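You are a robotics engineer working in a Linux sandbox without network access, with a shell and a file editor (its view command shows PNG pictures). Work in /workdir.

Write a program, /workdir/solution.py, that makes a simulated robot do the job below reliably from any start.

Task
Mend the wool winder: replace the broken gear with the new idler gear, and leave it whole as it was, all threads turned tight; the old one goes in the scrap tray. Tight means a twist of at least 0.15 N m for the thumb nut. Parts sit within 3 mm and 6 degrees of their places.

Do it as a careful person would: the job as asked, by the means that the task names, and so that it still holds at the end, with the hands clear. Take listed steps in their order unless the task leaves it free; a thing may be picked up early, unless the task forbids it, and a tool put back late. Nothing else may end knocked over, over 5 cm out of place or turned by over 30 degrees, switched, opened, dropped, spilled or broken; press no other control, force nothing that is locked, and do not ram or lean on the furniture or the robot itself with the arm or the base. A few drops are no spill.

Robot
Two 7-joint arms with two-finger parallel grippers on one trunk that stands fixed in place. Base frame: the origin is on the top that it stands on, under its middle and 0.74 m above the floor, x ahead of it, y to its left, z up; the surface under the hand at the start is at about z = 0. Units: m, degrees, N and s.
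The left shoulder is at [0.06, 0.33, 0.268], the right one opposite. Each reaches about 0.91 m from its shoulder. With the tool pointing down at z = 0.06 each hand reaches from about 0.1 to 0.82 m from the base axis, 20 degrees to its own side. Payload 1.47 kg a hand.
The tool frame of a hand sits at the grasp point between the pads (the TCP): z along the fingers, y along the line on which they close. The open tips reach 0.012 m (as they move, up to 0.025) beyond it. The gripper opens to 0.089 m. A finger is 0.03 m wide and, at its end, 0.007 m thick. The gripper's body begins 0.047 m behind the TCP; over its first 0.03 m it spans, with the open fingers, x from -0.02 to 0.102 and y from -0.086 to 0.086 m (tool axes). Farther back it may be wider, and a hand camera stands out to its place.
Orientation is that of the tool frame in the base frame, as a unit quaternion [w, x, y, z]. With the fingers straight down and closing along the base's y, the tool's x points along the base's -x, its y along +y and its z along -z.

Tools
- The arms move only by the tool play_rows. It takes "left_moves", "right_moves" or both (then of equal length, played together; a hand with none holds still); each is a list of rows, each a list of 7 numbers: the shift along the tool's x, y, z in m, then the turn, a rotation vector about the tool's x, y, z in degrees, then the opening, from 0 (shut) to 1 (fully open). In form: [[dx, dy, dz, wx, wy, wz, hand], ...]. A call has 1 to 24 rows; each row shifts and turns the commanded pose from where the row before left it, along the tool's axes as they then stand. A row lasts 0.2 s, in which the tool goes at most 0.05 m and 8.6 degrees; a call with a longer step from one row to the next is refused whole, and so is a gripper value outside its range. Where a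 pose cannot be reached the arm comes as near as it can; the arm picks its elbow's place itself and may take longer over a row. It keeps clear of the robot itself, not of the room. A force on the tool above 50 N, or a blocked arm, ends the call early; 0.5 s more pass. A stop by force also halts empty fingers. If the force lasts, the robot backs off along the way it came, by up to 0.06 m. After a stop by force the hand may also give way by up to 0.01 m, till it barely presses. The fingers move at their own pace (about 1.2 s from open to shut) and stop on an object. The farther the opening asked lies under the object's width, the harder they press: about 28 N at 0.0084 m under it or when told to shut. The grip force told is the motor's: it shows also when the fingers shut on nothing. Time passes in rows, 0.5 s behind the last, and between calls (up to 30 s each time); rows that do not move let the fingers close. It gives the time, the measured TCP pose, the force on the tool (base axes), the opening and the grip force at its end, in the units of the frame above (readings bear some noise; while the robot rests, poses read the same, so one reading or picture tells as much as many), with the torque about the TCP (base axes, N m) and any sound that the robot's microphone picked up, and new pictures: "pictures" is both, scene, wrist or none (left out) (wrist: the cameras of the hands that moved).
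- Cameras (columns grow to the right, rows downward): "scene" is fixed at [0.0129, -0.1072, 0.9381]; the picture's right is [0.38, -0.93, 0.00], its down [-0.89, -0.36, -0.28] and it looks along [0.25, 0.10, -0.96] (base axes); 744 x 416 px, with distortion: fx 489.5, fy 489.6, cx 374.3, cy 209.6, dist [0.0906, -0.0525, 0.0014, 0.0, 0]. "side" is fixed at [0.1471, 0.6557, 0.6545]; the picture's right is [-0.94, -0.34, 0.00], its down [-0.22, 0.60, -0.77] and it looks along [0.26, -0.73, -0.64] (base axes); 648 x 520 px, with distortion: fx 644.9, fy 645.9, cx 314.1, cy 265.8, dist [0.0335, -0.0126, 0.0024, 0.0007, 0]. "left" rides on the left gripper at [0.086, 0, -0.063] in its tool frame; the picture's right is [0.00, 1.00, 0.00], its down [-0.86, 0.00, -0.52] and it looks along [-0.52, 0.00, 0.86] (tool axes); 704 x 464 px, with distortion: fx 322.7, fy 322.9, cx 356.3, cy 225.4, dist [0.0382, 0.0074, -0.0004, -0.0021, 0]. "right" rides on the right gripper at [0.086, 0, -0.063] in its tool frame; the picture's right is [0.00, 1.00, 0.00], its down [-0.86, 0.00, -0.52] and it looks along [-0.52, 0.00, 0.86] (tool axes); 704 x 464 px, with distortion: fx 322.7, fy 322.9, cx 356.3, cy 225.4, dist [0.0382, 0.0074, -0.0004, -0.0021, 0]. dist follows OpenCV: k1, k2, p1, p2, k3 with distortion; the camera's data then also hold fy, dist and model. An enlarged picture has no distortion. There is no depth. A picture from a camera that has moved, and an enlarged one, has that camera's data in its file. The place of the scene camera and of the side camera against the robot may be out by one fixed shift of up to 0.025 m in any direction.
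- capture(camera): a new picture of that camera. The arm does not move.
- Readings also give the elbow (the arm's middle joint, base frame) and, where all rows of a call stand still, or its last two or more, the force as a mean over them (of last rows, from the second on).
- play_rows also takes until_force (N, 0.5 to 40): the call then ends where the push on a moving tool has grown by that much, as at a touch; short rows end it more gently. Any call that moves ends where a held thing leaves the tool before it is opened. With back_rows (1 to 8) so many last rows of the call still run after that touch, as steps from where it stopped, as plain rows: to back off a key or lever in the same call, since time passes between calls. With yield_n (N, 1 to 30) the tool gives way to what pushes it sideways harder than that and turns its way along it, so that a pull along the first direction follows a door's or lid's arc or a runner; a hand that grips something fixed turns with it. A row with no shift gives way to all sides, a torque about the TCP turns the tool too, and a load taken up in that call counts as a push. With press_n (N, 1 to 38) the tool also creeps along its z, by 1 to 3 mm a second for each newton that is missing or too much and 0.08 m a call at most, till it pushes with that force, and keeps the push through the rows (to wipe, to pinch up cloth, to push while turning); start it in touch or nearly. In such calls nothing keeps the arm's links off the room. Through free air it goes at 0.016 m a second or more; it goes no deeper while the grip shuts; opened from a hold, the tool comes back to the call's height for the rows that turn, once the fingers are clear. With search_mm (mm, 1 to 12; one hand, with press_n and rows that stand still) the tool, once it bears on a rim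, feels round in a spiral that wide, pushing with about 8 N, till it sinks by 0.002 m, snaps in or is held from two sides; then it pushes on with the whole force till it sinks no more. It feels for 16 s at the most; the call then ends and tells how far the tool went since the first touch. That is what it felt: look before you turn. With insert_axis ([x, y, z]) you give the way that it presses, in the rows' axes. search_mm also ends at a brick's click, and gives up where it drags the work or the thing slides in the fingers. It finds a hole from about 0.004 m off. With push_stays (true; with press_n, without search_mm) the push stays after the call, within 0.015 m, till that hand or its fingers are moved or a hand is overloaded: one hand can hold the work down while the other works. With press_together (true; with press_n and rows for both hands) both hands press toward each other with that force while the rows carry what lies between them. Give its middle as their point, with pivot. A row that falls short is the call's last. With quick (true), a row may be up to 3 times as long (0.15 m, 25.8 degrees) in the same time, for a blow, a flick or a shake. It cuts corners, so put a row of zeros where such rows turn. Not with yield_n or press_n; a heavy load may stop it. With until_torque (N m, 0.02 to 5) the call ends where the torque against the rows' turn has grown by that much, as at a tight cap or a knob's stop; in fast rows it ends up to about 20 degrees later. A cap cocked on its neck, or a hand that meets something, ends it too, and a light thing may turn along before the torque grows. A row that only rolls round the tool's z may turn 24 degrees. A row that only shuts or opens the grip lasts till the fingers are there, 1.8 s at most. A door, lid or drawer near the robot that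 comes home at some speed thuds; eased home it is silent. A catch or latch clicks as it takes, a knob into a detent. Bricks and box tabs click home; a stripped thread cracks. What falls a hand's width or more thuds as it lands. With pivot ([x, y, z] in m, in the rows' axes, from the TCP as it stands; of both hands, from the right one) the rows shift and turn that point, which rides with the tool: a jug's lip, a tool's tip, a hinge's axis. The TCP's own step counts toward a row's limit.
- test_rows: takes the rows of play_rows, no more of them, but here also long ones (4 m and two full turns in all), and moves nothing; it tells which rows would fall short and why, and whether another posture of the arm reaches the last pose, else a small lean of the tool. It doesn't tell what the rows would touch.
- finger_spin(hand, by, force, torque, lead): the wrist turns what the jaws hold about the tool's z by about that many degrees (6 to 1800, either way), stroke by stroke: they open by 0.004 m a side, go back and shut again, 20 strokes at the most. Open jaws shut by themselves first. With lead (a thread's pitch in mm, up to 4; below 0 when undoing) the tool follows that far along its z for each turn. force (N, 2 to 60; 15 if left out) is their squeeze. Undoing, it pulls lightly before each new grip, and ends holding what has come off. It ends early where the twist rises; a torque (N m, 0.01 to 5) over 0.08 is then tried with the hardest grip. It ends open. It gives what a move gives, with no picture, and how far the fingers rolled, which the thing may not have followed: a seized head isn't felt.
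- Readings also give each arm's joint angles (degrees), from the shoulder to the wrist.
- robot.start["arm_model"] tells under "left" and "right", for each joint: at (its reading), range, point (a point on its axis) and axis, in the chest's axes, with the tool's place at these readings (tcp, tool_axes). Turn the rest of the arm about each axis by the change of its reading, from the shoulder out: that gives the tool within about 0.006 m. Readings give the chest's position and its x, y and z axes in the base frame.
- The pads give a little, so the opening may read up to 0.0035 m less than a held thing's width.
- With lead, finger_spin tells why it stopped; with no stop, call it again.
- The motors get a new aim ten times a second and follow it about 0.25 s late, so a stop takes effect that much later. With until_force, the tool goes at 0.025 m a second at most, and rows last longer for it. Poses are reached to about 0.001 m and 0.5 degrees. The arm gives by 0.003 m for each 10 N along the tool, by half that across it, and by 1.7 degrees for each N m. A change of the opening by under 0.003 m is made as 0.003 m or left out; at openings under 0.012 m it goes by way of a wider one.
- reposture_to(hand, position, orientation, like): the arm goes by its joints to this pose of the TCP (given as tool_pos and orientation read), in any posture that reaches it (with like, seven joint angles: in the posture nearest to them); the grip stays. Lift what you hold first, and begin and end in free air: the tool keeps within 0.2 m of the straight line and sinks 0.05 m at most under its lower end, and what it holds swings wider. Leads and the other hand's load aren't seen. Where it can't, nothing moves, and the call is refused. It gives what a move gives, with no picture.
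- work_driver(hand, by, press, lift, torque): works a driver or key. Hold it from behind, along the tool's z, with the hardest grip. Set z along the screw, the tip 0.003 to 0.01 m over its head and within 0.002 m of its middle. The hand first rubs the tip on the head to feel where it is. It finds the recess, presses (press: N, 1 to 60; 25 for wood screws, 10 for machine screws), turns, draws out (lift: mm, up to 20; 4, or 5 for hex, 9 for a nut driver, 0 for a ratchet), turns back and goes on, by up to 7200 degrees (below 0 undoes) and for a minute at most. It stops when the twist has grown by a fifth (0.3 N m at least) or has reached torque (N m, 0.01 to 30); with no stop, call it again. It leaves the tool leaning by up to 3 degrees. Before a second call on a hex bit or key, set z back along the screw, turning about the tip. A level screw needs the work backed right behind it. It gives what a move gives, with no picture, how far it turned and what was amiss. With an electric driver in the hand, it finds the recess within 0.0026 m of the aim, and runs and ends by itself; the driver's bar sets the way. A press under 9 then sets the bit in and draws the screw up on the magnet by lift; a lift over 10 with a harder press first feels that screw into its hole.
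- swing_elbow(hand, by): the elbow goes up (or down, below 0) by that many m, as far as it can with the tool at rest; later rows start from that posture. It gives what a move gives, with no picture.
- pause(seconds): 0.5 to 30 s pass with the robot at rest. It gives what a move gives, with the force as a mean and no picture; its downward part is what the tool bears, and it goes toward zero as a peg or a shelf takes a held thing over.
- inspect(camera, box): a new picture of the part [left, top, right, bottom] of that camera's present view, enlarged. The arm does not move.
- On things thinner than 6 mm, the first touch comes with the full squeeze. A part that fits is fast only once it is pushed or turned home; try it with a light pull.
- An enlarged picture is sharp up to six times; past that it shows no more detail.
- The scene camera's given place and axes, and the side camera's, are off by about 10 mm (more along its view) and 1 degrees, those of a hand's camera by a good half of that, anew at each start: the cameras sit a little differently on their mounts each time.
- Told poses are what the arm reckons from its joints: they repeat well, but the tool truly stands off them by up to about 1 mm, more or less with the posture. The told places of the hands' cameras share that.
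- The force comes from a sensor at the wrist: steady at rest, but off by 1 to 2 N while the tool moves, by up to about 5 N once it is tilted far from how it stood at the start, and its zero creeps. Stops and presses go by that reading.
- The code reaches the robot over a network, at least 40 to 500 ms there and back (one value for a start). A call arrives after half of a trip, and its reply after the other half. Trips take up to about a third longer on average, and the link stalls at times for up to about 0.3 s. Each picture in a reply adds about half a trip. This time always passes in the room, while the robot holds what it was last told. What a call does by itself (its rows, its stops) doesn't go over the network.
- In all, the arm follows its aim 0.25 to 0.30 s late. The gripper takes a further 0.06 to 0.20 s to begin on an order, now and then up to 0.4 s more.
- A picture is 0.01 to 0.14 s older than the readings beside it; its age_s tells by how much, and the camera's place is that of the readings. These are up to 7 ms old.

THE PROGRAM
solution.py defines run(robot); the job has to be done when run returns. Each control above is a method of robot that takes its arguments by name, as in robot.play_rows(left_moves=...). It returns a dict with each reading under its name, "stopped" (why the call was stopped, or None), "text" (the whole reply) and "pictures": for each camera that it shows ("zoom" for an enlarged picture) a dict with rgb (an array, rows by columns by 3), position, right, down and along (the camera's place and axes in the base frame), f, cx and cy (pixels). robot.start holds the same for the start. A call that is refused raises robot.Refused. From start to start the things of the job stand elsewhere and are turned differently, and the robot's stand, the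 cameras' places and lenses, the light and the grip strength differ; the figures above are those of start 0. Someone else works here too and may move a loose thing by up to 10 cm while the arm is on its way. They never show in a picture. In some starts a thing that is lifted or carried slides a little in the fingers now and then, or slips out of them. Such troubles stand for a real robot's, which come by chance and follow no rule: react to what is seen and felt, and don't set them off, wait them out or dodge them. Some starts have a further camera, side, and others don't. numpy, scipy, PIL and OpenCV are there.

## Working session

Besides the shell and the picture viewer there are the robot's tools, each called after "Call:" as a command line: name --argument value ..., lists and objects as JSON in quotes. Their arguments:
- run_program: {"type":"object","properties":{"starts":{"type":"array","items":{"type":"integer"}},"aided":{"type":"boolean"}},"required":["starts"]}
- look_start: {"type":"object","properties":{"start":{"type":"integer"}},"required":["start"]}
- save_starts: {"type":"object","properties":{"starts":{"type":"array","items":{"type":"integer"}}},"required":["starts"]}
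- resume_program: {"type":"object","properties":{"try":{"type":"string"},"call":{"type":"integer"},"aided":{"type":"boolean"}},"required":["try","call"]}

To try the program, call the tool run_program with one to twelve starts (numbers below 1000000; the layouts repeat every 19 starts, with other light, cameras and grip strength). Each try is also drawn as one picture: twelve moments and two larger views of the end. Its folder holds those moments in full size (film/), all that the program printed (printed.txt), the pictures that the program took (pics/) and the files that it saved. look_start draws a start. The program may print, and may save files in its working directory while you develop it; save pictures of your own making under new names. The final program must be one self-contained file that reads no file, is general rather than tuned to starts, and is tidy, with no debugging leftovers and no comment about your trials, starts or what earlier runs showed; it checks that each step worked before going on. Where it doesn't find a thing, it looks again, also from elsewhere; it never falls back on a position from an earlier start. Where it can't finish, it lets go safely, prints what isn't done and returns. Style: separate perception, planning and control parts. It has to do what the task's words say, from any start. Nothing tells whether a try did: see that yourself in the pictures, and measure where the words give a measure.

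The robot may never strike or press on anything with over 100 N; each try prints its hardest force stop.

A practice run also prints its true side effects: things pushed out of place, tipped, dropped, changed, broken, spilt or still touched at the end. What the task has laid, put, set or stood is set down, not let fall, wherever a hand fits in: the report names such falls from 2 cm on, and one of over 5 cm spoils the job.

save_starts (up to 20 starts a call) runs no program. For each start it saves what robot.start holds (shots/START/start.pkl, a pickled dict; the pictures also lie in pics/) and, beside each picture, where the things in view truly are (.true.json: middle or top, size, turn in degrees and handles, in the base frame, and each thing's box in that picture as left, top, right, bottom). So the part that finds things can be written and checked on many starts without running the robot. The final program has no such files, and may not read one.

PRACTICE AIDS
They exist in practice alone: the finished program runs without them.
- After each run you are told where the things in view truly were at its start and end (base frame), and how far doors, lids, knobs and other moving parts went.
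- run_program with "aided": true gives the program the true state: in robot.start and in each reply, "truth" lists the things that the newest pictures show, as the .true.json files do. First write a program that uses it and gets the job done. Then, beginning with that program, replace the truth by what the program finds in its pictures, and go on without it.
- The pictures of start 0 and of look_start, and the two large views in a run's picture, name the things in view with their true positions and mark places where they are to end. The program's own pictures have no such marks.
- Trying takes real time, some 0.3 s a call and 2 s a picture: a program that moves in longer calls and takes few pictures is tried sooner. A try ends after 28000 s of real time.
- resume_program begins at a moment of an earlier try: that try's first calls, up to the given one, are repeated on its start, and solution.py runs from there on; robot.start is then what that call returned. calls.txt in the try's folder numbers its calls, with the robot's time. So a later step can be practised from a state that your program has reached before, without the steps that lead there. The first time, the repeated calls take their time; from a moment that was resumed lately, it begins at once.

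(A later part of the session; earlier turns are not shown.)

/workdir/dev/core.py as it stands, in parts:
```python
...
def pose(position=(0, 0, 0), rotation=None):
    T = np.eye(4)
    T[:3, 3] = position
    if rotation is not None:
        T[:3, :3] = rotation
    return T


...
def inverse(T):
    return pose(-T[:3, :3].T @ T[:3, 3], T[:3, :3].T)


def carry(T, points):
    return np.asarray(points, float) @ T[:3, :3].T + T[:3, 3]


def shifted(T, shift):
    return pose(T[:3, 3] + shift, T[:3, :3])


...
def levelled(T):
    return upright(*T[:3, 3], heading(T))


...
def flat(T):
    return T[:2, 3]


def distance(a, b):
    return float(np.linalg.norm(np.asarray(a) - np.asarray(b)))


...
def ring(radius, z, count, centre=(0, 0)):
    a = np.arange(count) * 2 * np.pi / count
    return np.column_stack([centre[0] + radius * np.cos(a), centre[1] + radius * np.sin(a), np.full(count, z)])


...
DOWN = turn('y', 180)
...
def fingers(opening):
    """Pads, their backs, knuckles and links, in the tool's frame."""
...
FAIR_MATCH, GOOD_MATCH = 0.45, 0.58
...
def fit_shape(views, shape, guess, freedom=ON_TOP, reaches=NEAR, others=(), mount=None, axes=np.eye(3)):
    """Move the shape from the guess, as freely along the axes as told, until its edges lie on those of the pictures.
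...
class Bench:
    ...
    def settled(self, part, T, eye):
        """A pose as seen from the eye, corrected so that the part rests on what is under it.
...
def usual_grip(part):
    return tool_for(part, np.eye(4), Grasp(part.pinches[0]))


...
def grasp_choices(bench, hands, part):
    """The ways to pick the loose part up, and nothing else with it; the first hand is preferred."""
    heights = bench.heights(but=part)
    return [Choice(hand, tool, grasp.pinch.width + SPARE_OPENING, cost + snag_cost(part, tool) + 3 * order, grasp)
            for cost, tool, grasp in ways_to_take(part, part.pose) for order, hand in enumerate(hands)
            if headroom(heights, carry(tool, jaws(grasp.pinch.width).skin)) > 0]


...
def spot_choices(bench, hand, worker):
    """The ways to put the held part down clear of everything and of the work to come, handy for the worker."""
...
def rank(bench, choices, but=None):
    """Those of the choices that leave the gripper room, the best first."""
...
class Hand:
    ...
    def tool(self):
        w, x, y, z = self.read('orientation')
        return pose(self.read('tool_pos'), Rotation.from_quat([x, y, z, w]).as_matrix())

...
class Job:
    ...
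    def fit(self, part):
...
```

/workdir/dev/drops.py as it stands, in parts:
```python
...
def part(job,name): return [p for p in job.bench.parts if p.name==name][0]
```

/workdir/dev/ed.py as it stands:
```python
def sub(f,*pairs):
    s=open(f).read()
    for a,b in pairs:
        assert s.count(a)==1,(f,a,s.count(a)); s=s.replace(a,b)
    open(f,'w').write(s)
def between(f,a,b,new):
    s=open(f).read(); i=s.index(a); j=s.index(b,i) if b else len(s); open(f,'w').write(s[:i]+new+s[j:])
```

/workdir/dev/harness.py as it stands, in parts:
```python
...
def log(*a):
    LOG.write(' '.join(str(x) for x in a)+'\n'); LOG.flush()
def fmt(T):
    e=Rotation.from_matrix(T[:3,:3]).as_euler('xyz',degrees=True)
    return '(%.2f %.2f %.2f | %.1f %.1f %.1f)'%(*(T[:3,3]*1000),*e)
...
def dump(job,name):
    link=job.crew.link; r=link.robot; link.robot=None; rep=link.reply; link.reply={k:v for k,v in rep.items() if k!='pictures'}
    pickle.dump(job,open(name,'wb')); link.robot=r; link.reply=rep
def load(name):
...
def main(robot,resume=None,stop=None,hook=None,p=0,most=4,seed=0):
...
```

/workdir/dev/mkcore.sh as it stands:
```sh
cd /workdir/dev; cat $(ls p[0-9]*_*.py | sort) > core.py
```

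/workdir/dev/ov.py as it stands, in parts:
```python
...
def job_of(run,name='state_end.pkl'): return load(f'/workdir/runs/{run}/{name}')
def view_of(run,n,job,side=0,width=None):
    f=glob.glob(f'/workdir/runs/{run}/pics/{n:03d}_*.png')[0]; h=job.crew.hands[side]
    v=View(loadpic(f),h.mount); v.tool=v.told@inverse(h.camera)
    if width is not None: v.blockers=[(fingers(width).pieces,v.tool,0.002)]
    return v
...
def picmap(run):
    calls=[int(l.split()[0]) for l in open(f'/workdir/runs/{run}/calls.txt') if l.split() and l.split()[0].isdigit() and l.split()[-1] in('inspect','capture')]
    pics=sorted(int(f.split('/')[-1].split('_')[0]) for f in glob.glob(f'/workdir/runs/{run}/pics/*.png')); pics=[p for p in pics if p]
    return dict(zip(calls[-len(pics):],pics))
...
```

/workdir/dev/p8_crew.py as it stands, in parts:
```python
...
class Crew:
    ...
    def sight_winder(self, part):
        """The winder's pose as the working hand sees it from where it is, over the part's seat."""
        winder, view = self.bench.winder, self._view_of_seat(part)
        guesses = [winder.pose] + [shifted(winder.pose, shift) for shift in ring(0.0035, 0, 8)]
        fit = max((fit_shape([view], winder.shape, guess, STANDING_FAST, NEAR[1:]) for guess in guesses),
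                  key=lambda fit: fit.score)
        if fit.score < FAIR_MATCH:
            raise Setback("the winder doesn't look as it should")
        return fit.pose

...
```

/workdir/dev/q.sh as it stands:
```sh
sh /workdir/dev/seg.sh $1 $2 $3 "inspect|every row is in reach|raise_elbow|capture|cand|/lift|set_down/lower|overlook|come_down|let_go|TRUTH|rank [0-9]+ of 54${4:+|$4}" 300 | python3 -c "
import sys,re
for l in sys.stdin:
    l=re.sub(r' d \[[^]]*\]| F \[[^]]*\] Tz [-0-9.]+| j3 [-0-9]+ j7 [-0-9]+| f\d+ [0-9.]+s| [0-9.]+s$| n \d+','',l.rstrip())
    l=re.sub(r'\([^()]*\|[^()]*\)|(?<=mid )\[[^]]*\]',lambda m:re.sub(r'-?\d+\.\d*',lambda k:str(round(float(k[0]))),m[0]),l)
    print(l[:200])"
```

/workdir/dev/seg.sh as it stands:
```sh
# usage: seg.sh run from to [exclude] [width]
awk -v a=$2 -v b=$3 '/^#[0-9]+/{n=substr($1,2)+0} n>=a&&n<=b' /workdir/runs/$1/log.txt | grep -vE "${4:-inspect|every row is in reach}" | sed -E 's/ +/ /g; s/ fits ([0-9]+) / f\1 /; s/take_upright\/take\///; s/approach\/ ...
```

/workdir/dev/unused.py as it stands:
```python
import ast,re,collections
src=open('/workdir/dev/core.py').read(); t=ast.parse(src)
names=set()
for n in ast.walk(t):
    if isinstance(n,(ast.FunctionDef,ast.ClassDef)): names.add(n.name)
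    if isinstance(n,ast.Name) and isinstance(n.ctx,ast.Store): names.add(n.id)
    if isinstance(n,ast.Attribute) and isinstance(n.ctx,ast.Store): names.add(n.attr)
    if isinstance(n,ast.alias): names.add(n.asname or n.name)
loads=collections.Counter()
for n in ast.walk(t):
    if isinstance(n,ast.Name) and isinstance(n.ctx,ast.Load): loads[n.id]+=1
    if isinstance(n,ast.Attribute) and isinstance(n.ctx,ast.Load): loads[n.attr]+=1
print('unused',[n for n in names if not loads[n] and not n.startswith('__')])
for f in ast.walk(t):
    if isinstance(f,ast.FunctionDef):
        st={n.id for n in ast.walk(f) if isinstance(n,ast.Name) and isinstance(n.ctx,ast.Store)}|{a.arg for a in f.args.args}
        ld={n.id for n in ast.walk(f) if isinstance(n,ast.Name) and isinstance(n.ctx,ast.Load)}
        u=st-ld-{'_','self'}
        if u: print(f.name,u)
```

```bash
cd /workdir; sh dev/mkcore.sh; cat dev/p4_fit.py | sed -n 1,200p
```

```text
# ======================================================================================
# Perception: cameras, and fitting shapes to the edges in their pictures
# ======================================================================================

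class Mount:
    """What is learnt about a camera: its true place as a step in its own axes, and the bench's colour in it."""

    def __init__(self):
        self.step = np.zeros(6)
        self.bench = None


class View:
    """One picture, with its camera and the bodies, such as fingers, that stand in it."""

    def __init__(self, picture, mount=None, blockers=()):
        axes = np.column_stack([picture['right'], picture['down'], picture['along']])
        self.told = pose(picture['position'], Rotation.from_matrix(axes).as_matrix())
        self.mount = mount or Mount()
        self.blockers = list(blockers)
        self.rgb = np.asarray(picture['rgb'])
        self.size = np.array(self.rgb.shape[1::-1])
        self.focal = np.array([picture['f'], picture.get('fy', picture['f'])])
        self.centre = np.array([picture['cx'], picture['cy']])
        self.dist = np.asarray(picture.get('dist', np.zeros(5)), float)

    @cached_property
    def channels(self):
        """Brightness and two colour differences, to find edges in."""
        red, green, blue = np.sqrt(self.rgb.astype(np.float32) / 255).transpose(2, 0, 1)
        return np.dstack([(red + green + blue) / 3, 2 * (red - green), 1.4 * (green - blue)])

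    @cached_property
    def tints(self):
        """Masks of the pixels by tint. Colours count against the bench's, the commonest in a camera's first view."""
        level = np.log(cv2.GaussianBlur(self.rgb.astype(np.float32), (0, 0), 0.9) + 8)
        chroma = level[..., [0, 2]] - level[..., [1]]
        if self.mount.bench is None:
            counts, a, b = np.histogram2d(*chroma.reshape(-1, 2).T, bins=100, range=[[-1, 1], [-1, 1]])
            i, j = np.unravel_index(ndimage.gaussian_filter(counts, 1.0).argmax(), counts.shape)
            self.mount.bench = np.array([a[i], b[j]]) + 0.01
        redder, bluer = (chroma - self.mount.bench).transpose(2, 0, 1)
        bench = np.hypot(redder / 0.07, bluer / 0.14) < 1
        red = redder > 0.62
        yellow = ~red & (bluer < -0.05 - 0.7 * np.maximum(redder, 0.25))
        pale = ~bench & ~yellow & (redder < 0.27) & (level[..., 1] > np.log(60))
        return {'bench': bench, 'any': ~bench, 'red': red, 'yellow': yellow, 'pale': pale}

    @property
    def camera(self):
        return self.told @ nudged(np.eye(4), self.mount.step)

    @property
    def eye(self):
        return self.camera[:3, 3]

    def project(self, points, camera=None):
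        local = carry(inverse(self.camera if camera is None else camera), np.atleast_2d(points))
        depth = np.maximum(local[:, 2], 1e-4)
        x, y = np.clip(local[:, 0] / depth, -1.6, 1.6), np.clip(local[:, 1] / depth, -1.6, 1.6)
        k1, k2, p1, p2, k3 = self.dist
        r2 = x * x + y * y
        scale = 1 + r2 * (k1 + r2 * (k2 + r2 * k3))
        return self.centre + self.focal * np.column_stack([x * scale + 2 * p1 * x * y + p2 * (r2 + 2 * x * x),
                                                           y * scale + p1 * (r2 + 2 * y * y) + 2 * p2 * x * y])

    def covered(self, bodies):
        """The mask of the pixels that the bodies cover."""
        columns, rows = np.meshgrid(*[np.arange(1.5, n, 4) for n in self.size])
        matrix = np.array([[self.focal[0], 0, self.centre[0]], [0, self.focal[1], self.centre[1]], [0, 0, 1]])
        plain = cv2.undistortPoints(np.dstack([columns, rows]).reshape(-1, 1, 2), matrix, self.dist)[:, 0]
        coarse = hidden(carry(self.camera, 2 * lifted(plain, 1.0)), self.eye, bodies).reshape(rows.shape)
        return cv2.resize(coarse.astype(np.uint8), tuple(self.size), interpolation=cv2.INTER_NEAREST) > 0

    def inside(self, pixels, border=0):
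        return np.all((pixels >= border) & (pixels <= self.size - 1 - border), axis=-1)

    def pixels_per_metre(self, point):
        return self.focal[0] / max(carry(inverse(self.camera), point)[2], 0.02)


def sample(image, pixels, border=cv2.BORDER_REPLICATE):
    """The image's values at an array of pixel places, of two or three dimensions."""
    places = np.asarray(pixels, np.float32)
    grid = places.reshape(len(places), -1, 2)
    values = cv2.remap(image, grid, None, cv2.INTER_LINEAR, borderMode=border)
    return values.reshape(places.shape[:-1] + image.shape[2:])


class Match:
    """The edge points of a shape in one view, each with the picture's edge nearest to it."""

    def __init__(self, view, shape, T, others, reach):
        self.view = view
        points, tangents = map(np.vstack, zip(*shape.edges(carry(inverse(T), view.eye))))
        world = carry(T, points)
        pixels = view.project(world)
        along = view.project(world + 1e-4 * tangents @ T[:3, :3].T) - pixels
        scale = view.pixels_per_metre(carry(T, shape.middle))
        keep = np.flatnonzero(view.inside(pixels, 4) & (np.linalg.norm(along, axis=1) > 2e-5 * scale))
        bodies = [(shape.pieces, T, -0.25 * MM)] + [(s.pieces, S, 0.5 * MM) for s, S in others] + view.blockers
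        keep = keep[~hidden(world[keep], view.eye, bodies)]
        self.index, self.points, self.pixels = keep, points[keep], pixels[keep]
        self.normals = unit(along[keep]) @ [[0, 1], [-1, 0]]
        self.noise = np.hypot(0.4, 0.12 * MM * scale)
        self.scale = scale
        self.offsets, self.strength = np.zeros((2, len(keep)))
        if len(keep):
            self._search(max(2.5, reach * scale))
        self.targets = self.pixels + self.normals * self.offsets[:, None]

    def _search(self, reach):
        stride = max(0.5, reach / 14)
        steps = np.arange(-np.ceil(reach / stride) - 4, np.ceil(reach / stride) + 5) * stride
        across = self.pixels[:, None] + steps[None, :, None] * self.normals[:, None]
        sideways = (self.normals @ [[0, 1], [-1, 0]])[:, None] * max(0.8, 0.25 * MM * self.scale)
        profile = np.mean([sample(self.view.channels, across + k * sideways) for k in (-2, -1, 0, 1, 2)], axis=0)
        width = max(1.0, 0.8 / stride)
        slope = np.linalg.norm(ndimage.gaussian_filter1d(profile, width, axis=1, order=1), axis=2) * width
        left, middle, right = slope[:, :-2], slope[:, 1:-1], slope[:, 2:]
        merit = middle / (middle + 0.03) * np.exp(-0.5 * (steps[1:-1] / (0.7 * reach)) ** 2)
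        merit *= (middle >= left) & (middle > right) & (np.abs(steps[1:-1]) <= reach)
        best = (np.arange(len(merit)), merit.argmax(axis=1))
        peak = 0.5 * (left[best] - right[best]) / np.minimum(left[best] - 2 * middle[best] + right[best], -1e-9)
        self.offsets = steps[1:-1][best[1]] + np.clip(peak, -1, 1) * stride
        self.strength = np.clip((middle[best] - 0.004) / 0.012, 0, 1) * (merit[best] > 0)

    def misfit(self, T, camera):
        """How far each point lies off its picture edge, in units of the noise."""
        pixels = self.view.project(carry(T, self.points), camera)
        return ((pixels - self.targets) * self.normals).sum(axis=1) / self.noise


class Fit:
    """A fitted pose; score is the share of the edges in sight that lie on picture edges."""

    def __init__(self, T, matches):
        self.pose = T
        self.count = sum(len(m.points) for m in matches)
        on_edge = sum((m.strength * (np.abs(m.offsets) < 2.5 * m.noise)).sum() for m in matches)
        self.score = on_edge / (self.count + 15)


ON_TOP = (0.02, 0.02, 1e-6, 1e-4, 1e-4, 20)     # how freely a pose may change: sliding on a level top
RESTING = (0.02, 0.02, 0.0007, 0.1, 0.1, 20)
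UNCALIBRATED = (0.02, 0.02, 0.01, 1, 1, 10)
LOOSE = (0.02, 0.02, 0.02, 20, 20, 20)
STANDING_FAST = (0.002, 0.002, 0.001, 0.1, 0.1, 0.4)
ON_SEAT = (0.002, 0.002, 0.002, 1, 1, 4)
IN_FINGERS = (0.004, 0.0015, 0.004, 0.4, 8, 1.5)
NEAR = (4, 2.5, 1.5, 1, 0.7, 0.7)
FAR = (12, 8, 6, 4, 2.5, 1.5, 1)
FAIR_MATCH, GOOD_MATCH = 0.45, 0.58
MOUNT_PLAY = np.array([0.005, 0.005, 0.009, 0.7, 0.7, 0.7])
PROBE = np.array([1e-5, 1e-5, 1e-5, 1e-2, 1e-2, 1e-2])


def fit_shape(views, shape, guess, freedom=ON_TOP, reaches=NEAR, others=(), mount=None, axes=np.eye(3)):
    """Move the shape from the guess, as freely along the axes as told, until its edges lie on those of the pictures.

    The edges are sought within each of the reaches (mm) in turn. A mount that is given is fitted too."""
    def moved(state):
        return nudged(guess, (state[:6].reshape(2, 3) @ axes.T).ravel())

    def misfits(state, matches):
        T = moved(state)
        return np.concatenate([m.misfit(T, m.view.told @ nudged(np.eye(4), state[6:]) if m.view.mount is mount
                                        else cameras[m.view]) for m in matches])

    state = np.concatenate([np.zeros(6), mount.step if mount else []])
    spread = np.concatenate([freedom, MOUNT_PLAY if mount else []])
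    probes = np.diag(np.tile(PROBE, 2)[:len(state)])
    cameras = {view: view.camera for view in views}
    for reach in reaches:
        matches = [Match(view, shape, moved(state), others, reach * MM) for view in views]
        strength = np.concatenate([m.strength for m in matches])
        if strength.sum() < 8:
            break
        tolerance = np.concatenate([np.full(len(m.points), max(1.2, 0.3 * reach * MM * m.scale / m.noise))
                                    for m in matches])
        error = misfits(state, matches)
        slopes = np.column_stack([(misfits(state + probe, matches) - error) / probe.sum() for probe in probes])
        change = np.zeros(len(state))
        for _ in range(8):
            weight = strength / (1 + ((error + slopes @ change) / tolerance) ** 2) ** 2 / (2 * tolerance) ** 2
            change = -np.linalg.solve(slopes.T @ (slopes * weight[:, None]) + np.diag(spread ** -2.0),
                                      slopes.T @ (weight * error) + state * spread ** -2.0)
        state = state + change
        if mount:
            mount.step = state[6:]
    return Fit(moved(state), [Match(view, shape, moved(state), others, 0.7 * MM) for view in views])
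```

```bash
cd /workdir; grep -n "_view_of_seat\|sight_winder" runs/066_start1030/log.txt | cut -c1-120; grep -n "sight_winder" runs/066_start1031/log.txt | cut -c1-120; cat dev/t33.py | head -40
```

```text
64:#37 lay_aside/take/take_off/sight_winder/_view_of_seat/look inspect right [152, 56, 551, 320]
81:#50 lay_aside/take/take_off/sight_winder/_view_of_seat/look inspect right [163, 72, 528, 313]
98:#63 lay_aside/take/take_off/sight_winder/_view_of_seat/look inspect right [164, 65, 535, 310]
166:#127 lay_aside/take/take_off/sight_winder/_view_of_seat/look inspect right [52, 0, 643, 390]
183:#140 scrap/take_upright/take/take_off/sight_winder/_view_of_seat/look inspect right [163, 70, 537, 316]
245:#183 fit/sight_winder/_view_of_seat/look inspect right [171, 72, 539, 314]
251:#189 fit/shows_seated/_view_of_seat/look inspect right [170, 68, 540, 312]
270:#201 fit/sight_winder/_view_of_seat/look inspect right [37, 0, 674, 420]
280:#211 fit/shows_seated/_view_of_seat/look inspect right [52, 0, 648, 393]
299:#222 fit/sight_winder/_view_of_seat/look inspect right [33, 0, 665, 417]
305:#228 fit/shows_seated/_view_of_seat/look inspect right [55, 0, 646, 390]
323:#239 fit/sight_winder/_view_of_seat/look inspect right [142, 77, 548, 344]
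373:#289 fit/shows_seated/_view_of_seat/look inspect right [165, 69, 528, 308]
391:#300 fit/sight_winder/_view_of_seat/look inspect right [136, 86, 544, 355]
404:#313 fit/shows_seated/_view_of_seat/look inspect right [164, 66, 538, 313]
422:#324 fit/sight_winder/_view_of_seat/look inspect right [128, 68, 576, 363]
438:#340 fit/shows_seated/_view_of_seat/look inspect right [180, 59, 534, 292]
63:#36 lay_aside/take/take_off/sight_winder/_view_of_seat/look inspect right [183, 80, 548, 320]
80:#49 lay_aside/take/take_off/sight_winder/_view_of_seat/look inspect right [199, 99, 523, 313]
98:#63 lay_aside/take/take_off/sight_winder/_view_of_seat/look inspect right [199, 95, 528, 312]
166:#127 lay_aside/take/take_off/sight_winder/_view_of_seat/look inspect right [103, 14, 628, 360]
185:#142 scrap/take_upright/take/take_off/sight_winder/_view_of_seat/look inspect right [200, 96, 534, 316]
229:#176 fit/sight_winder/_view_of_seat/look inspect right [203, 100, 534, 318]
255:#195 fit/sight_winder/_view_of_seat/look inspect right [86, 16, 643, 384]
283:#216 fit/sight_winder/_view_of_seat/look inspect right [185, 108, 542, 343]
354:#280 fit/sight_winder/_view_of_seat/look inspect right [181, 115, 538, 350]
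393:#311 fit/sight_winder/_view_of_seat/look inspect right [183, 112, 541, 349]
424:#335 fit/sight_winder/_view_of_seat/look inspect right [142, 89, 600, 391]
from ov import *
import time
run='065_start3022'; job=job_of(run); W=job.bench.winder
v=view_of(run,43,job,0,0.051); t=time.time()
for g in [W.pose]+[shifted(W.pose,s) for s in ring(0.0035,0,8)]:
    f=fit_shape([v],W.shape,g,STANDING_FAST,NEAR[1:]); print(fmt(f.pose),'%.2f'%f.score)
print(time.time()-t)
# fingers against the picture
h=job.crew.worker; v=view_of(run,12,job,0); im=cv2.resize(v.rgb[...,::-1],None,fx=2,fy=2,interpolation=cv2.INTER_CUBIC)
wire(im,v,fingers(0.0888).pieces[:2],v.tool,2); cv2.imwrite('m.png',im[540:,200:1250])
```

```bash
cd /workdir; cat > dev/t36.py <<'E'
import sys; sys.path.insert(0,'/workdir/dev')
from ov import *
import glob,pickle
order=[None,0,1,2,3,4,5,3,2,1,0]
res=[]
for run in sys.argv[1:]:
    pm=picmap(run); step=0; w=0.05; seen=set()
    for l in open(f'/workdir/runs/{run}/log.txt'):
        if l.startswith('=== step'): step=int(l.split()[2])
        m=re.search(r' w ([0-9.]+)/',l)
        if m: w=float(m[1])/1000
        if 'sight_winder' in l and 'inspect' in l and step not in seen and 1<=step<=10:
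            seen.add(step)
            call=int(l.split()[0][1:]); job=job_of(run,'state%02d.pkl'%step); W=job.bench.winder; part=job.bench.parts[order[step]]
            v=view_of(run,pm[call],job,0,round(w,3)); v.blockers=[(fingers(round(w,3)).pieces,v.tool,0.001)]
            if step>=6: v.blockers.append((part.shape.pieces,v.tool@inverse(usual_grip(part)),0.004))
            fs=[fit_shape([v],W.shape,g,STANDING_FAST,NEAR[1:]) for g in [W.pose]+[shifted(W.pose,s) for s in ring(0.0035,0,8)]]
            seat=lambda f:(carry(f.pose,part.seat[:3,3])-carry(W.pose,part.seat[:3,3]))*1000
            res.append((run,step,call,[(f.score,f.count,seat(f)) for f in fs]))
            b=max(fs,key=lambda f:f.score)
            if np.linalg.norm(seat(b)-seat(fs[0]))>0.8 or np.linalg.norm(seat(b))>2: print(run,step,call,'base %.2f'%fs[0].score,fs[0].count,seat(fs[0]),'best %.2f'%b.score,b.count,seat(b),flush=True)
pickle.dump(res,open('/tmp/sw_%s.pkl'%sys.argv[1],'wb')); print(len(res))
E
cd dev; (python3 t36.py 066_start1030 066_start1031 066_start3022 066_start1021 066_start1022 066_start1023 > /tmp/a.txt 2>&1 &  python3 t36.py 066_start1024 066_start1025 066_start1026 066_start1027 066_start1028 066_start1029 > /tmp/b.txt 2>&1; wait); cat /tmp/a.txt /tmp/b.txt
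```

```text
066_start3022 7 182 base 0.83 75 [1.39 0.   0.25] best 0.84 77 [1.41 2.5  0.26]
55
066_start1027 2 49 base 0.82 948 [1.38 1.03 1.38] best 0.82 948 [1.38 1.02 1.38]
066_start1027 4 127 base 0.85 792 [1.58 0.55 1.11] best 0.85 792 [1.58 0.54 1.1 ]
066_start1027 7 295 base 0.84 77 [1.33 0.12 0.5 ] best 0.84 78 [1.34 2.48 0.5 ]
60
```

```bash
cd /workdir/dev; python3 t33.py 2>&1 | head -10; python3 - <<'E'
import pickle,glob,numpy as np
np.set_printoptions(suppress=True,precision=2,linewidth=200)
R=[r for f in glob.glob('/tmp/sw_*.pkl') for r in pickle.load(open(f,'rb'))]
for step in range(1,11):
    rs=[r for r in R if r[1]==step]
    print(step,len(rs),'base score min %.2f med %.2f'%(min(r[3][0][0] for r in rs),np.median([r[3][0][0] for r in rs])),'count',min(r[3][0][1] for r in rs),int(np.median([r[3][0][1] for r in rs])),'gain max %.3f'%max(max(f[0] for f in r[3])-r[3][0][0] for r in rs),'offset mean',np.mean([r[3][0][2] for r in rs],axis=0),'sd',np.std([r[3][0][2] for r in rs],axis=0))
for r in R:
    if r[0].endswith('1031') and r[1]==9 or r[0].endswith('1030') and r[1]==7:
        for f in r[3]: print(r[:3],'%.2f'%f[0],f[1],f[2])
E
```

```text
(315.71 45.37 1.20 | 0.0 0.0 88.9) 0.32
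(317.39 45.21 0.67 | 0.3 0.1 89.1) 0.88
(317.39 45.22 0.69 | 0.3 0.1 89.1) 0.88
(315.30 48.34 -0.49 | -0.1 -0.0 88.8) 0.26
(312.10 47.24 -0.54 | 0.0 0.0 89.3) 0.20
(311.18 45.14 0.12 | -0.0 0.0 89.2) 0.17
(312.03 42.16 -0.11 | 0.0 0.0 89.2) 0.20
(315.15 41.43 -0.00 | -0.0 -0.0 88.9) 0.24
(317.39 45.20 0.66 | 0.3 0.1 89.1) 0.88
0.5968222618103027
1 12 base score min 0.82 med 0.86 count 905 927 gain max 0.005 offset mean [-0.07  0.19  0.4 ] sd [1.04 0.28 0.3 ]
2 12 base score min 0.82 med 0.86 count 862 935 gain max 0.001 offset mean [0.13 0.1  0.53] sd [0.78 0.45 0.28]
3 12 base score min 0.84 med 0.86 count 819 824 gain max 0.023 offset mean [0.06 0.09 0.24] sd [0.98 0.26 0.22]
4 12 base score min 0.84 med 0.87 count 759 791 gain max 0.015 offset mean [0.07 0.23 0.4 ] sd [0.97 0.2  0.28]
5 12 base score min 0.82 med 0.87 count 694 719 gain max 0.008 offset mean [ 0.04 -0.06  0.21] sd [1.07 0.21 0.23]
6 11 base score min 0.72 med 0.78 count 355 364 gain max 0.017 offset mean [ 0.1  -0.15 -0.14] sd [1.13 0.25 0.28]
7 11 base score min 0.81 med 0.83 count 65 75 gain max 0.004 offset mean [ 0.02 -0.06  0.17] sd [0.97 0.17 0.21]
8 11 base score min 0.72 med 0.82 count 438 454 gain max 0.033 offset mean [0.19 0.2  0.06] sd [1.06 0.24 0.26]
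9 11 base score min 0.60 med 0.79 count 199 251 gain max 0.056 offset mean [0.28 0.15 0.24] sd [0.79 0.37 0.33]
10 11 base score min 0.70 med 0.78 count 350 371 gain max 0.015 offset mean [-0.01  0.09  0.07] sd [1.05 0.32 0.33]
('066_start1030', 7, 201) 0.82 68 [ 1.07 -0.01  0.12]
('066_start1030', 7, 201) 0.82 68 [1.08 0.01 0.12]
('066_start1030', 7, 201) 0.82 67 [1.08 2.48 0.14]
('066_start1030', 7, 201) 0.82 67 [1.09 3.49 0.12]
('066_start1030', 7, 201) 0.16 69 [-1.61  2.47  0.07]
('066_start1030', 7, 201) 0.17 69 [-1.98 -0.01  0.1 ]
('066_start1030', 7, 201) 0.16 70 [-1.83 -2.48  0.07]
('066_start1030', 7, 201) 0.82 68 [ 1.05 -3.51  0.12]
('066_start1030', 7, 201) 0.82 68 [ 1.06 -2.47  0.13]
('066_start1031', 9, 280) 0.60 277 [0.68 0.16 0.07]
('066_start1031', 9, 280) 0.55 273 [ 1.56  0.76 -0.91]
('066_start1031', 9, 280) 0.54 274 [1.18 1.06 0.17]
('066_start1031', 9, 280) 0.51 280 [1.21 3.51 0.02]
('066_start1031', 9, 280) 0.27 308 [-1.82  0.89 -0.49]
('066_start1031', 9, 280) 0.23 314 [-2.8   0.87 -0.48]
('066_start1031', 9, 280) 0.26 297 [-1.7  -1.61  0.12]
('066_start1031', 9, 280) 0.39 267 [ 0.48 -3.62  0.25]
('066_start1031', 9, 280) 0.58 266 [ 1.45 -2.22 -2.03]
```

```bash
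cd /workdir; python3 - <<'E'
import sys; sys.path.insert(0,'dev')
from ed import *
sub('/workdir/dev/p8_crew.py',
 ('''                  key=lambda fit: fit.score)
        if fit.score < FAIR_MATCH:''','''                  key=lambda fit: fit.score - distance(fit.pose[:3, 3], winder.pose[:3, 3]) / 0.025)
        if fit.score < FAIR_MATCH:'''),
 ('''        """The winder's pose as the working hand sees it from where it is, over the part's seat."""''',
  '''        """The winder's pose as the working hand sees it from over the part's seat; in doubt, as it was known."""'''))
E
sh dev/mkcore.sh; cat > dev/t35.py <<'E'
import sys,time; sys.path.insert(0,'/workdir/dev')
from ov import *
job=job_of('066_start1021','state06.pkl')
b=job.bench; g=b.parts[-1]; hands=job.crew.hands
for k in range(5):
    c=rank(b,grasp_choices(b,hands,g),g)[0]; h=c.hand; print('take',h.side,fmt(c.pose@DOWN))
    h.load=g; h.pinch=c.detail.pinch; h.hold=inverse(c.pose)@g.pose; g.pose=None
    if h is hands[0] and h.holds_upright: break
    if k: b.bad_spots.append(flat(c.pose))
    q=Rotation.from_matrix(c.pose[:3,:3]).as_quat()
    job.crew.link.reply[h.side+'_tool_pos']=c.pose[:3,3]; job.crew.link.reply[h.side+'_orientation']=[q[3],*q[:3]]
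    r=rank(b,spot_choices(b,h,hands[0]))
    for c in r[:3]: print('   put',fmt(c.pose@DOWN),'%.1f'%c.penalty)
    g.pose=b.settled(g,levelled(r[0].pose@h.hold),np.array([0,0,1.]))
    h.load=None
E
python3 dev/t35.py
```

```text
take right (121.15 25.31 27.77 | 0.0 -15.0 -159.6)
   put (-22.23 -139.58 27.77 | 0.0 -15.0 -159.6) 3.1
   put (121.77 100.42 27.77 | 0.0 -15.0 -159.6) 3.7
   put (-22.23 -151.58 27.77 | 0.0 -15.0 -159.6) 3.2
take right (-18.00 -138.00 25.41 | 0.0 -0.0 -179.6)
```

```bash
cd /workdir; grep -h "set_down/lower/feel_down" runs/06*_start*/log.txt runs/05*_start*/log.txt 2>/dev/null | sed -E 's/.* ([rl]) \(([-0-9.]+) ([-0-9.]+) .*/\1 \2 \3/' | sort -k2,2n | head -14 | tr '\n' ';'; grep -h "set_down/lower/feel_down" runs/06*_start*/log.txt runs/05*_start*/log.txt | wc -l
```

```text
r 121.10 79.70;r 121.20 66.30;r 121.80 66.60;r 121.80 66.70;r 122.10 78.80;r 122.20 29.40;r 122.50 16.00;r 122.50 16.20;r 122.80 17.50;r 123.00 17.30;r 123.00 91.80;r 123.10 17.20;r 130.90 -139.60;r 136.80 -125.70;222
```

```bash
cd /workdir; cat > solution.py <<'E'
import sys; sys.path.insert(0,'/workdir/dev'); import harness
def run(robot): harness.main(robot, resume='/workdir/runs/066_start1021/state06.pkl', stop=8)
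E
```

```text
(no output)
```

Call:
resume_program --try "066_start1021" --call 153

```text
start 1021: the program ran to its end; ended at 450 s after 51 calls; force stops 0; side effects: none; picture: runs/067_start1021/film.png
truly, at the start (base frame, m): drive gear middle [0.215, 0.095, 0.043], turned -90.0 degrees; spindle gear middle [0.215, 0.011, 0.042], turned -90.0 degrees; idler gear middle [0.124, 0.026, 0.006], turned 90.0 degrees; bridge plate middle [0.215, 0.059, 0.036], turned -90.0 degrees; thumb nut middle [0.215, 0.047, 0.048], turned -90.0 degrees; crank middle [0.215, 0.108, 0.077], turned -90.0 degrees; winding cone middle [0.215, 0.007, 0.104], turned -90.0 degrees; broken gear middle [0.215, 0.047, 0.024], turned -90.0 degrees; dish top [0.226, -0.226, 0.004], turned -75.0 degrees; wool winder leaflet middle [0.426, 0.068, 0.133], turned -83.0 degrees; scrap tray middle [0.226, -0.226, 0.009], turned -75.0 degrees
truly, at the end (base frame, m): drive gear middle [0.215, 0.095, 0.043], turned -90.0 degrees; spindle gear middle [0.215, 0.011, 0.042], turned -90.0 degrees; idler gear middle [0.215, 0.047, 0.024], turned -169.0 degrees; bridge plate middle [0.215, 0.06, 0.036], turned -90.0 degrees; thumb nut middle [0.295, -0.126, 0.007], turned 94.0 degrees; crank middle [0.341, -0.235, 0.019], turned -91.0 degrees; winding cone middle [0.315, -0.391, 0.048], turned -135.0 degrees; broken gear middle [0.227, -0.228, 0.01], turned 150.0 degrees; dish top [0.226, -0.226, 0.004], turned -75.0 degrees; wool winder leaflet middle [0.426, 0.068, 0.133], turned -83.0 degrees; scrap tray middle [0.226, -0.226, 0.009], turned -75.0 degrees; finial middle [0.205, 0.39, 0.015], turned 180.0 degrees; bust section middle [0.258, 0.5, 0.04],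 turned -100.0 degrees; dress form leaflet middle [0.474, 0.65, 0.133], turned -90.0 degrees; dress form foot middle [0.185, 0.65, 0.013], turned -90.0 degrees
```

```bash
cd /workdir; sh dev/q.sh 067_start1021 153 204 | cut -c1-130 | head -50
```

```text
#155 358s fit/pick_up/go r (122 25 89 | 0 -15 -160) w 65.5/0
 rec new gear OK (123 26 0 | 0 0 10) score 0.89 tint 0.70
 rec new gear OK (123 26 1 | 0 0 10) score 0.91 tint 0.76
#159 364s fit/pick_up/grasp/close_on/set_opening r (119 25 27 | 0 -15 -160) w 48.8/28
 rank 226 of 960 ('r (-21 -139 28 | 0 -15 -160) pen 3.1 str 1.6', '')
#162 372s fit/take_upright/set_down/go r (-22 -139 69 | 0 -15 -160) w 48.8/28
 rec new gear OK (-17 -136 0 | 0 0 11) score 0.89 tint 0.71
 rank 139 of 302 ('r (-18 -137 25 | 0 0 -179) pen 0.0 str 1.8', (-1, 0))
#169 385s fit/pick_up/go r (-18 -137 86 | 0 0 -179) w 64.8/0
 rec new gear OK (-17 -136 0 | 0 0 11) score 0.86 tint 0.64
 rec new gear OK (-17 -137 1 | 0 0 11) score 0.91 tint 0.73
#173 392s fit/pick_up/grasp/close_on/set_opening r (-17 -136 25 | 0 0 -180) w 48.8/28
 rank 2 of 18 ('r (215 48 43 | 0 0 -80) pen 3.2 str 0.0', '')
#176 399s fit/go r (215 49 100 | 0 0 -80) w 48.8/28
 rec new gear OK (215 49 76 | 0 0 110) score 0.84 tint 0.75
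#180 403s fit/go r (214 47 97 | 0 0 -80) w 48.8/28
#181 406s fit/ease_on r (215 47 58 | 0 1 -80) w 48.8/28
#182 409s fit/ease_on/feel_down r (215 47 46 | 0 0 -80) w 48.8/27 TOUCH
#183 411s fit/ease_on/feel_down r (215 47 42 | 0 0 -80) w 48.8/28 TOUCH
 rec new gear OK (215 47 18 | 0 0 111) score 0.88 tint 0.74
=== step 7 fit the bridge plate call 186 real 116 cpu 3
 rank 150 of 182 ('r (136 -125 27 | 0 0 -180) pen 0.0 str 1.3', (-1, 0))
#188 422s fit/pick_up/go r (136 -125 87 | 0 0 -180) w 48.0/0
 rec bridge plate OK (124 -126 1 | 0 0 0) score 0.89 tint 0.97
 rec bridge plate OK (124 -126 1 | 0 0 0) score 0.87 tint 0.96
#193 429s fit/pick_up/grasp/close_on/set_opening r (135 -126 27 | 0 0 -180) w 32.0/28
 rank 1 of 1 ('r (215 59 59 | 0 0 -90) pen 0.0 str 0.0', '')
#196 436s fit/go r (215 60 103 | 0 0 -90) w 32.0/28
 rec bridge plate OK (215 49 77 | 0 0 90) score 0.84 tint 0.96
#199 438s fit/go r (215 58 99 | 0 0 -90) w 32.0/28
#200 440s fit/ease_on r (215 57 74 | 0 0 -90) w 32.0/28
#201 445s fit/ease_on/feel_down r (215 58 58 | 0 0 -90) w 32.0/28 TOUCH
 rec bridge plate OK (214 48 32 | 0 0 90) score 0.94 tint 0.96
```

```bash
cd /workdir; awk 'length>120' dev/core.py; python3 dev/unused.py; cat dev/p1_geometry.py dev/p3_things.py
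```

```text
unused ['_', 'run']
edges {'eye'}
edges {'eye'}
scan {'merit'}
"""Mend the wool winder: strip it down to its gears, swap the idler, and build it up again."""
from collections import namedtuple
from functools import cache, cached_property, partial
from itertools import chain, cycle, product

import cv2
import numpy as np
from scipy import ndimage
from scipy.spatial.transform import Rotation

MM = 0.001
UP = np.array([0.0, 0.0, 1.0])


# ======================================================================================
# Geometry: poses are 4 x 4 matrices, lengths are in m, angles in degrees
# ======================================================================================

def pose(position=(0, 0, 0), rotation=None):
    T = np.eye(4)
    T[:3, 3] = position
    if rotation is not None:
        T[:3, :3] = rotation
    return T


def turn(axis, degrees):
    """A pure rotation about 'x', 'y', 'z' or a unit vector."""
    axis = np.eye(3)['xyz'.index(axis)] if isinstance(axis, str) else np.asarray(axis, float)
    return pose(rotation=Rotation.from_rotvec(axis * np.radians(degrees)).as_matrix())


def upright(x, y, z, yaw):
    return pose((x, y, z)) @ turn('z', yaw)


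def inverse(T):
    return pose(-T[:3, :3].T @ T[:3, 3], T[:3, :3].T)


def carry(T, points):
    return np.asarray(points, float) @ T[:3, :3].T + T[:3, 3]


def shifted(T, shift):
    return pose(T[:3, 3] + shift, T[:3, :3])


def raised(T, height):
    return shifted(T, UP * height)


def nudged(T, step):
    """T shifted by step[:3] and turned about its own origin by step[3:], both in outer axes."""
    return pose(T[:3, 3] + step[:3], Rotation.from_rotvec(step[3:], degrees=True).as_matrix() @ T[:3, :3])


def difference(A, B):
    """The step that nudges A into B."""
    spin = Rotation.from_matrix(B[:3, :3] @ A[:3, :3].T).as_rotvec(degrees=True)
    return np.concatenate([B[:3, 3] - A[:3, 3], spin])


def swing(A, B):
    return np.linalg.norm(difference(A, B)[3:])


def much_the_same(A, B):
    return distance(A[:3, 3], B[:3, 3]) < 0.006 and swing(A, B) < 15


def heading(T):
    return np.degrees(np.arctan2(T[1, 0], T[0, 0]))


def lean(T):
    return np.degrees(np.arccos(np.clip(T[2, 2], -1, 1)))


def levelled(T):
    return upright(*T[:3, 3], heading(T))


def slid(T, eye, rise):
    """T moved along the line of sight from the eye, so far that it rises by that much."""
    ray = eye - T[:3, 3]
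    return shifted(T, ray * rise / ray[2])


def level_at(T, eye, height):
    return levelled(slid(T, eye, height - T[2, 3]))


def wrap(angle, period=360.0):
    return (angle + period / 2) % period - period / 2


def unit(v):
    v = np.asarray(v, float)
    return v / np.maximum(np.linalg.norm(v, axis=-1, keepdims=True), 1e-12)


def flat(T):
    return T[:2, 3]


def distance(a, b):
    return float(np.linalg.norm(np.asarray(a) - np.asarray(b)))


# ======================================================================================
# The things of the job. The winder's frame has its origin under the stud, x toward the crank
# ======================================================================================

def at(x=0.0, y=0.0, z=0.0):
    """A pure shift, given in mm."""
    return pose(np.array([x, y, z]) * MM)


DRIVE_X, SPINDLE_X = 48.3, -35.6


def shaft(radius, shoulder):
    return Lathe([(radius, 30), (radius, shoulder), (5, shoulder), (5, shoulder + 9), (4.1, shoulder + 10.3)], (1, 4))


BASE = Slab(rounded(-131.3, 118.5, 49.7, 11.5), 0, 15.5, spacing=4)
FRAME = Shape(BASE, Lathe([(4.9, 16), (4.9, 31.5), (3, 31.5), (3, 48.6), (2, 49.6)], (4,)),
              Placed(shaft(7, 58), at(DRIVE_X)), Placed(shaft(6, 56), at(SPINDLE_X)),
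              *[Placed(Lathe([(5, 16), (5, 31.7)], (1,)), at(x)) for x in (-61.3, 86.8)],
              Block(box(-105, -101, -2, 2, 16, 110), box(-115, -100, -8, 8, 108, 127)))
DRIVE_GEAR = Shape(Slab(toothed(20, [(22.1, 2.0), (25.0, 1.85), (27.4, 0.9)]), 0, 12, convex=False))
SPINDLE_GEAR = Shape(Slab(toothed(10, [(9.3, 1.7), (12.6, 1.8), (14.6, 1.0)]), 0, 12, convex=False))
IDLER = Shape(Slab(toothed(18, [(19.5, 1.75), (22.3, 1.72), (24.87, 0.85)]), 0, 12, [(0, 0, 6.2)], convex=False))
PLATE = Shape(Slab(rounded(-69, 93, 16, 6), 0.1, 8.7, holes=[(DRIVE_X, 0, 8.3), (0, 0, 4.2), (SPINDLE_X, 0, 7.3)]))
NUT = Shape(Lathe([(4.15, 0), (8, 0), (8, 2.9), (12.25, 5.3), (12.25, 12.8), (11.4, 13.9), (4.15, 13.9)],
                  (0, 1, 2, 3, 5, 6)))
CRANK_ARM = Shape(Lathe([(10.2, 0), (10.9, 0.7), (10.9, 17.3), (9.95, 18.3)], (3,)),
                  Slab(rounded(9, 35.5, 6.8, 1.5), 0.9, 8))
CRANK_KNOB = Lathe([(4.9, 8), (5, 12.3), (7.5, 17), (8, 19.35), (8, 35), (7.35, 37), (4.1, 38.5)])
CRANK = Shape(CRANK_ARM, Placed(CRANK_KNOB, at(30)))
CONE_AXIS = at(-9.6, 0, 19.7) @ turn('y', 18)
CONE_BODY = Lathe([(14, 0), (30, 5.65), (30, 8.4), (18.9, 9.4), (14.9, 74.8), (13.5, 76.5)], (1, 2, 3, 4, 5))
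CONE_SLIT = Slab([(-15.8, -0.6), (15.8, -0.6), (15.8, 0.6), (-15.8, 0.6)], 68.5, 76.7, spacing=0.7)
CONE = Shape(Lathe([(18.7, 0), (19.5, 0.8), (19.5, 16)], (1,)), Placed(Shape(CONE_BODY, CONE_SLIT), CONE_AXIS))
TRAY_FLOOR = 0.004
TRAY = Shape(Block(*Slab(rounded(-48, 48, 48, 12), 0, TRAY_FLOOR / MM).pieces),
             Wall(rounded(-50, 50, 50, 13.3), 0.05, 0, 18))

TRUNK = Shape(Lathe([(52, 0), (52, 45)]), Block(box(-120, 78, -34, 34, 0, 120), box(-25, 25, -25, 25, 0, 900)),
              *[Placed(Lathe([(66, 0), (66, 15), (55, 15), (55, 360)]), at(60, y)) for y in (-330, 330)])
HOUSING = Shape(Block(box(-22, 22, -53, 53, -80, -47), box(-52, 38, -55, 55, -200, -80),
                      box(-55, 55, -55, 55, -300, -200), box(38, 110, -16, 16, -110, -58)))

FULL_OPENING = 0.0888
DOWN = turn('y', 180)


def fingertip(opening):
    """How far the fingers reach beyond the TCP."""
    return np.interp(opening, [0, 0.022, 0.032, 0.05, 0.07, FULL_OPENING],
                     [0.0242, 0.0249, 0.0248, 0.0228, 0.0183, 0.0123])


@cache
def fingers(opening):
    """Pads, their backs, knuckles and links, in the tool's frame."""
    inner, tip = opening / 2 / MM, fingertip(opening) / MM
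    one_side = [(16, 0, 7, tip - 42, tip), (8, 0, 15, tip - 42, tip - 9), (13, 0, 24, tip - 62, tip - 41),
                (7, 20, 38, tip - 80, tip - 51), (7, 30, 54 - inner / 4, tip - 100, tip - 63)]
    return Shape(Block(*[box(-half, half, *sorted((side * (inner + y0), side * (inner + y1))), z0, z1)
                         for half, y0, y1, z0, z1 in one_side for side in (1, -1)]))


@cache
def jaws(opening):
    """The pads and the space between them."""
    half, tip = opening / 2 / MM + 8, fingertip(opening) / MM
    return Shape(Block(box(-16, 16, -half, half, tip - 42, tip)))


def pointing_down(position, yaw, pitch=0.0):
    """A tool pose; at yaw 0 the camera is on the side of -x, and a pitch above 0 raises it."""
    return upright(*position, yaw) @ DOWN @ turn('y', pitch)


def twist(T):
    """The tool's yaw about the vertical, with its lean taken out."""
    return np.degrees(np.arctan2(-T[1, 0] - T[0, 1], T[1, 1] - T[0, 0]))


def slant(T):
    """How far the tool leans from pointing straight down."""
    return 180 - lean(T)


def backed(T, length):
    """The tool's pose drawn back upward, within the planes of its fingers."""
    across = T[:3, 1]
    return shifted(T, unit(UP - across * across[2]) * length)


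class Pinch:
    """Two opposite faces of a part, on the y axis of a frame. Their width and the fingers' depth past the frame are
    given in mm; the taper is how much narrower they get for each length along its z."""

    def __init__(self, frame, width, depth, taper=0.0):
        self.frame, self.width, self.depth, self.taper = frame, width * MM, depth * MM, taper


def all_round(frame, count, *sizes):
    return [Pinch(frame @ turn('z', 180 * k / count), *sizes) for k in range(count)]


class Thing:
    """A thing to be found: its shape and tint, and the turn about its axis after which it looks the same."""

    def __init__(self, name, shape, tint, period, tinted=None):
        self.name, self.shape, self.tint, self.period = name, shape, tint, period
        self.tinted = tinted or shape
        self.pose = None
        self.last_seen = None

    @property
    def likeness(self):
        """How closely it has to match where something else may stand. Small things are the most easily mistaken."""
        return 0.72 if self.shape.radius < 0.02 else 0.62

    def lose(self):
        if self.pose is not None:
            self.last_seen, self.pose = flat(self.pose), None

    def twins(self, T):
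        """The poses in which it looks just as it does in that one."""
        return [T @ turn('z', yaw) for yaw in np.arange(0, 360, self.period or 5)]

    def nearest_twin(self, T, other):
        return min(self.twins(T), key=partial(swing, other))

    def near_misses(self, T):
        """T, and the poses that are easily taken for it: a gear's by part of a tooth, the plate's end for end."""
        if self.shape is PLATE:
            middle = pose(PLATE.middle)
            return [T, T @ middle @ turn('z', 180) @ inverse(middle)]
        return [T @ turn('z', yaw) for yaw in ((0, 7, -7) if self.shape is IDLER else (0,))]

    def stances(self):
        """Standing over the origin, at every turn that looks different."""
        return [turn('z', yaw) for yaw in np.arange(0, max(self.period, 1), 7.5)]


class Part(Thing):
    """A part of the winder: its seat there, where it can be held (the usual way first), from what lean it rights
    itself, and how it is fixed."""

    def __init__(self, name, shape, tint, period, seat, pinches, steady, fixing=None, tinted=None):
        super().__init__(name, shape, tint, period, tinted)
        self.seat, self.pinches, self.steady, self.fixing = seat, pinches, steady, fixing
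        self.seated = False
        self.snags = []                                # the tool's poses in which picking it up has failed

    def tumbles(self):
        """For each way in which it may have tipped over, its poses at all turns. Flat parts have two like faces."""
        groups = [self.stances()]
        for angle in (25, 50, 75, 100, 125, 150, 180) if self.fixing else (20, 40, 65, 90):
            count = max(1, round(12 * np.sin(np.radians(angle)))) if self.period == 360 else 1
            for way in np.arange(count) * 360 / count:
                tipped = self.shape.grounded(turn('y', angle) @ turn('z', way))
                groups.append([turn('z', yaw) @ tipped for yaw in range(0, 360, 15)])
        return groups


def make_parts():
    """The parts in the order in which they come off, then the new gear. Round bodies are held by their facets."""
    cone = all_round(CONE_AXIS @ at(z=31.9) @ turn('z', 7.5), 12, 35.3, 6, 0.122)
    crank = [Pinch(at(z=9) @ turn('z', 11.25), 21.7, 7), Pinch(at(13.5, 0, 16) @ turn('z', 90), 48.9, 6)]
    nut = all_round(at(z=8.75), 24, 23.6, 4.6)
    plate = [Pinch(at(x, 0, 4.4), 32, 2.2) for x in (12, -15, 39)]
    broken_gear = all_round(at(z=6), 9, 49.6, 3.5)
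    new_gear = all_round(at(z=6) @ turn('z', -10), 9, 49, 3.5)
    return [Part('cone', CONE, 'red', 360, at(SPINDLE_X, 0, 56), cone, 6, 'click'),
            Part('crank', CRANK, 'red', 360, at(DRIVE_X, 0, 58), crank, 18, 'click', CRANK_ARM),
            Part('thumb nut', NUT, 'yellow', 0, at(z=40.6), nut, 24, 'thread'),
            Part('bridge plate', PLATE, 'pale', 360, at(z=32), plate, 6),
            Part('broken gear', IDLER, 'yellow', 20, at(z=18), broken_gear, 15),
            Part('new gear', IDLER, 'pale', 20, at(z=18), new_gear, 15)]


def winder_with(parts):
    """The winder's frame and its two black gears, with these parts on their seats."""
    return Shape(FRAME, Placed(DRIVE_GEAR, at(DRIVE_X, 0, 18)),
                 Placed(SPINDLE_GEAR, at(SPINDLE_X, 0, 18) @ turn('z', 90)),
                 *[Placed(part.shape, part.seat) for part in parts])
```

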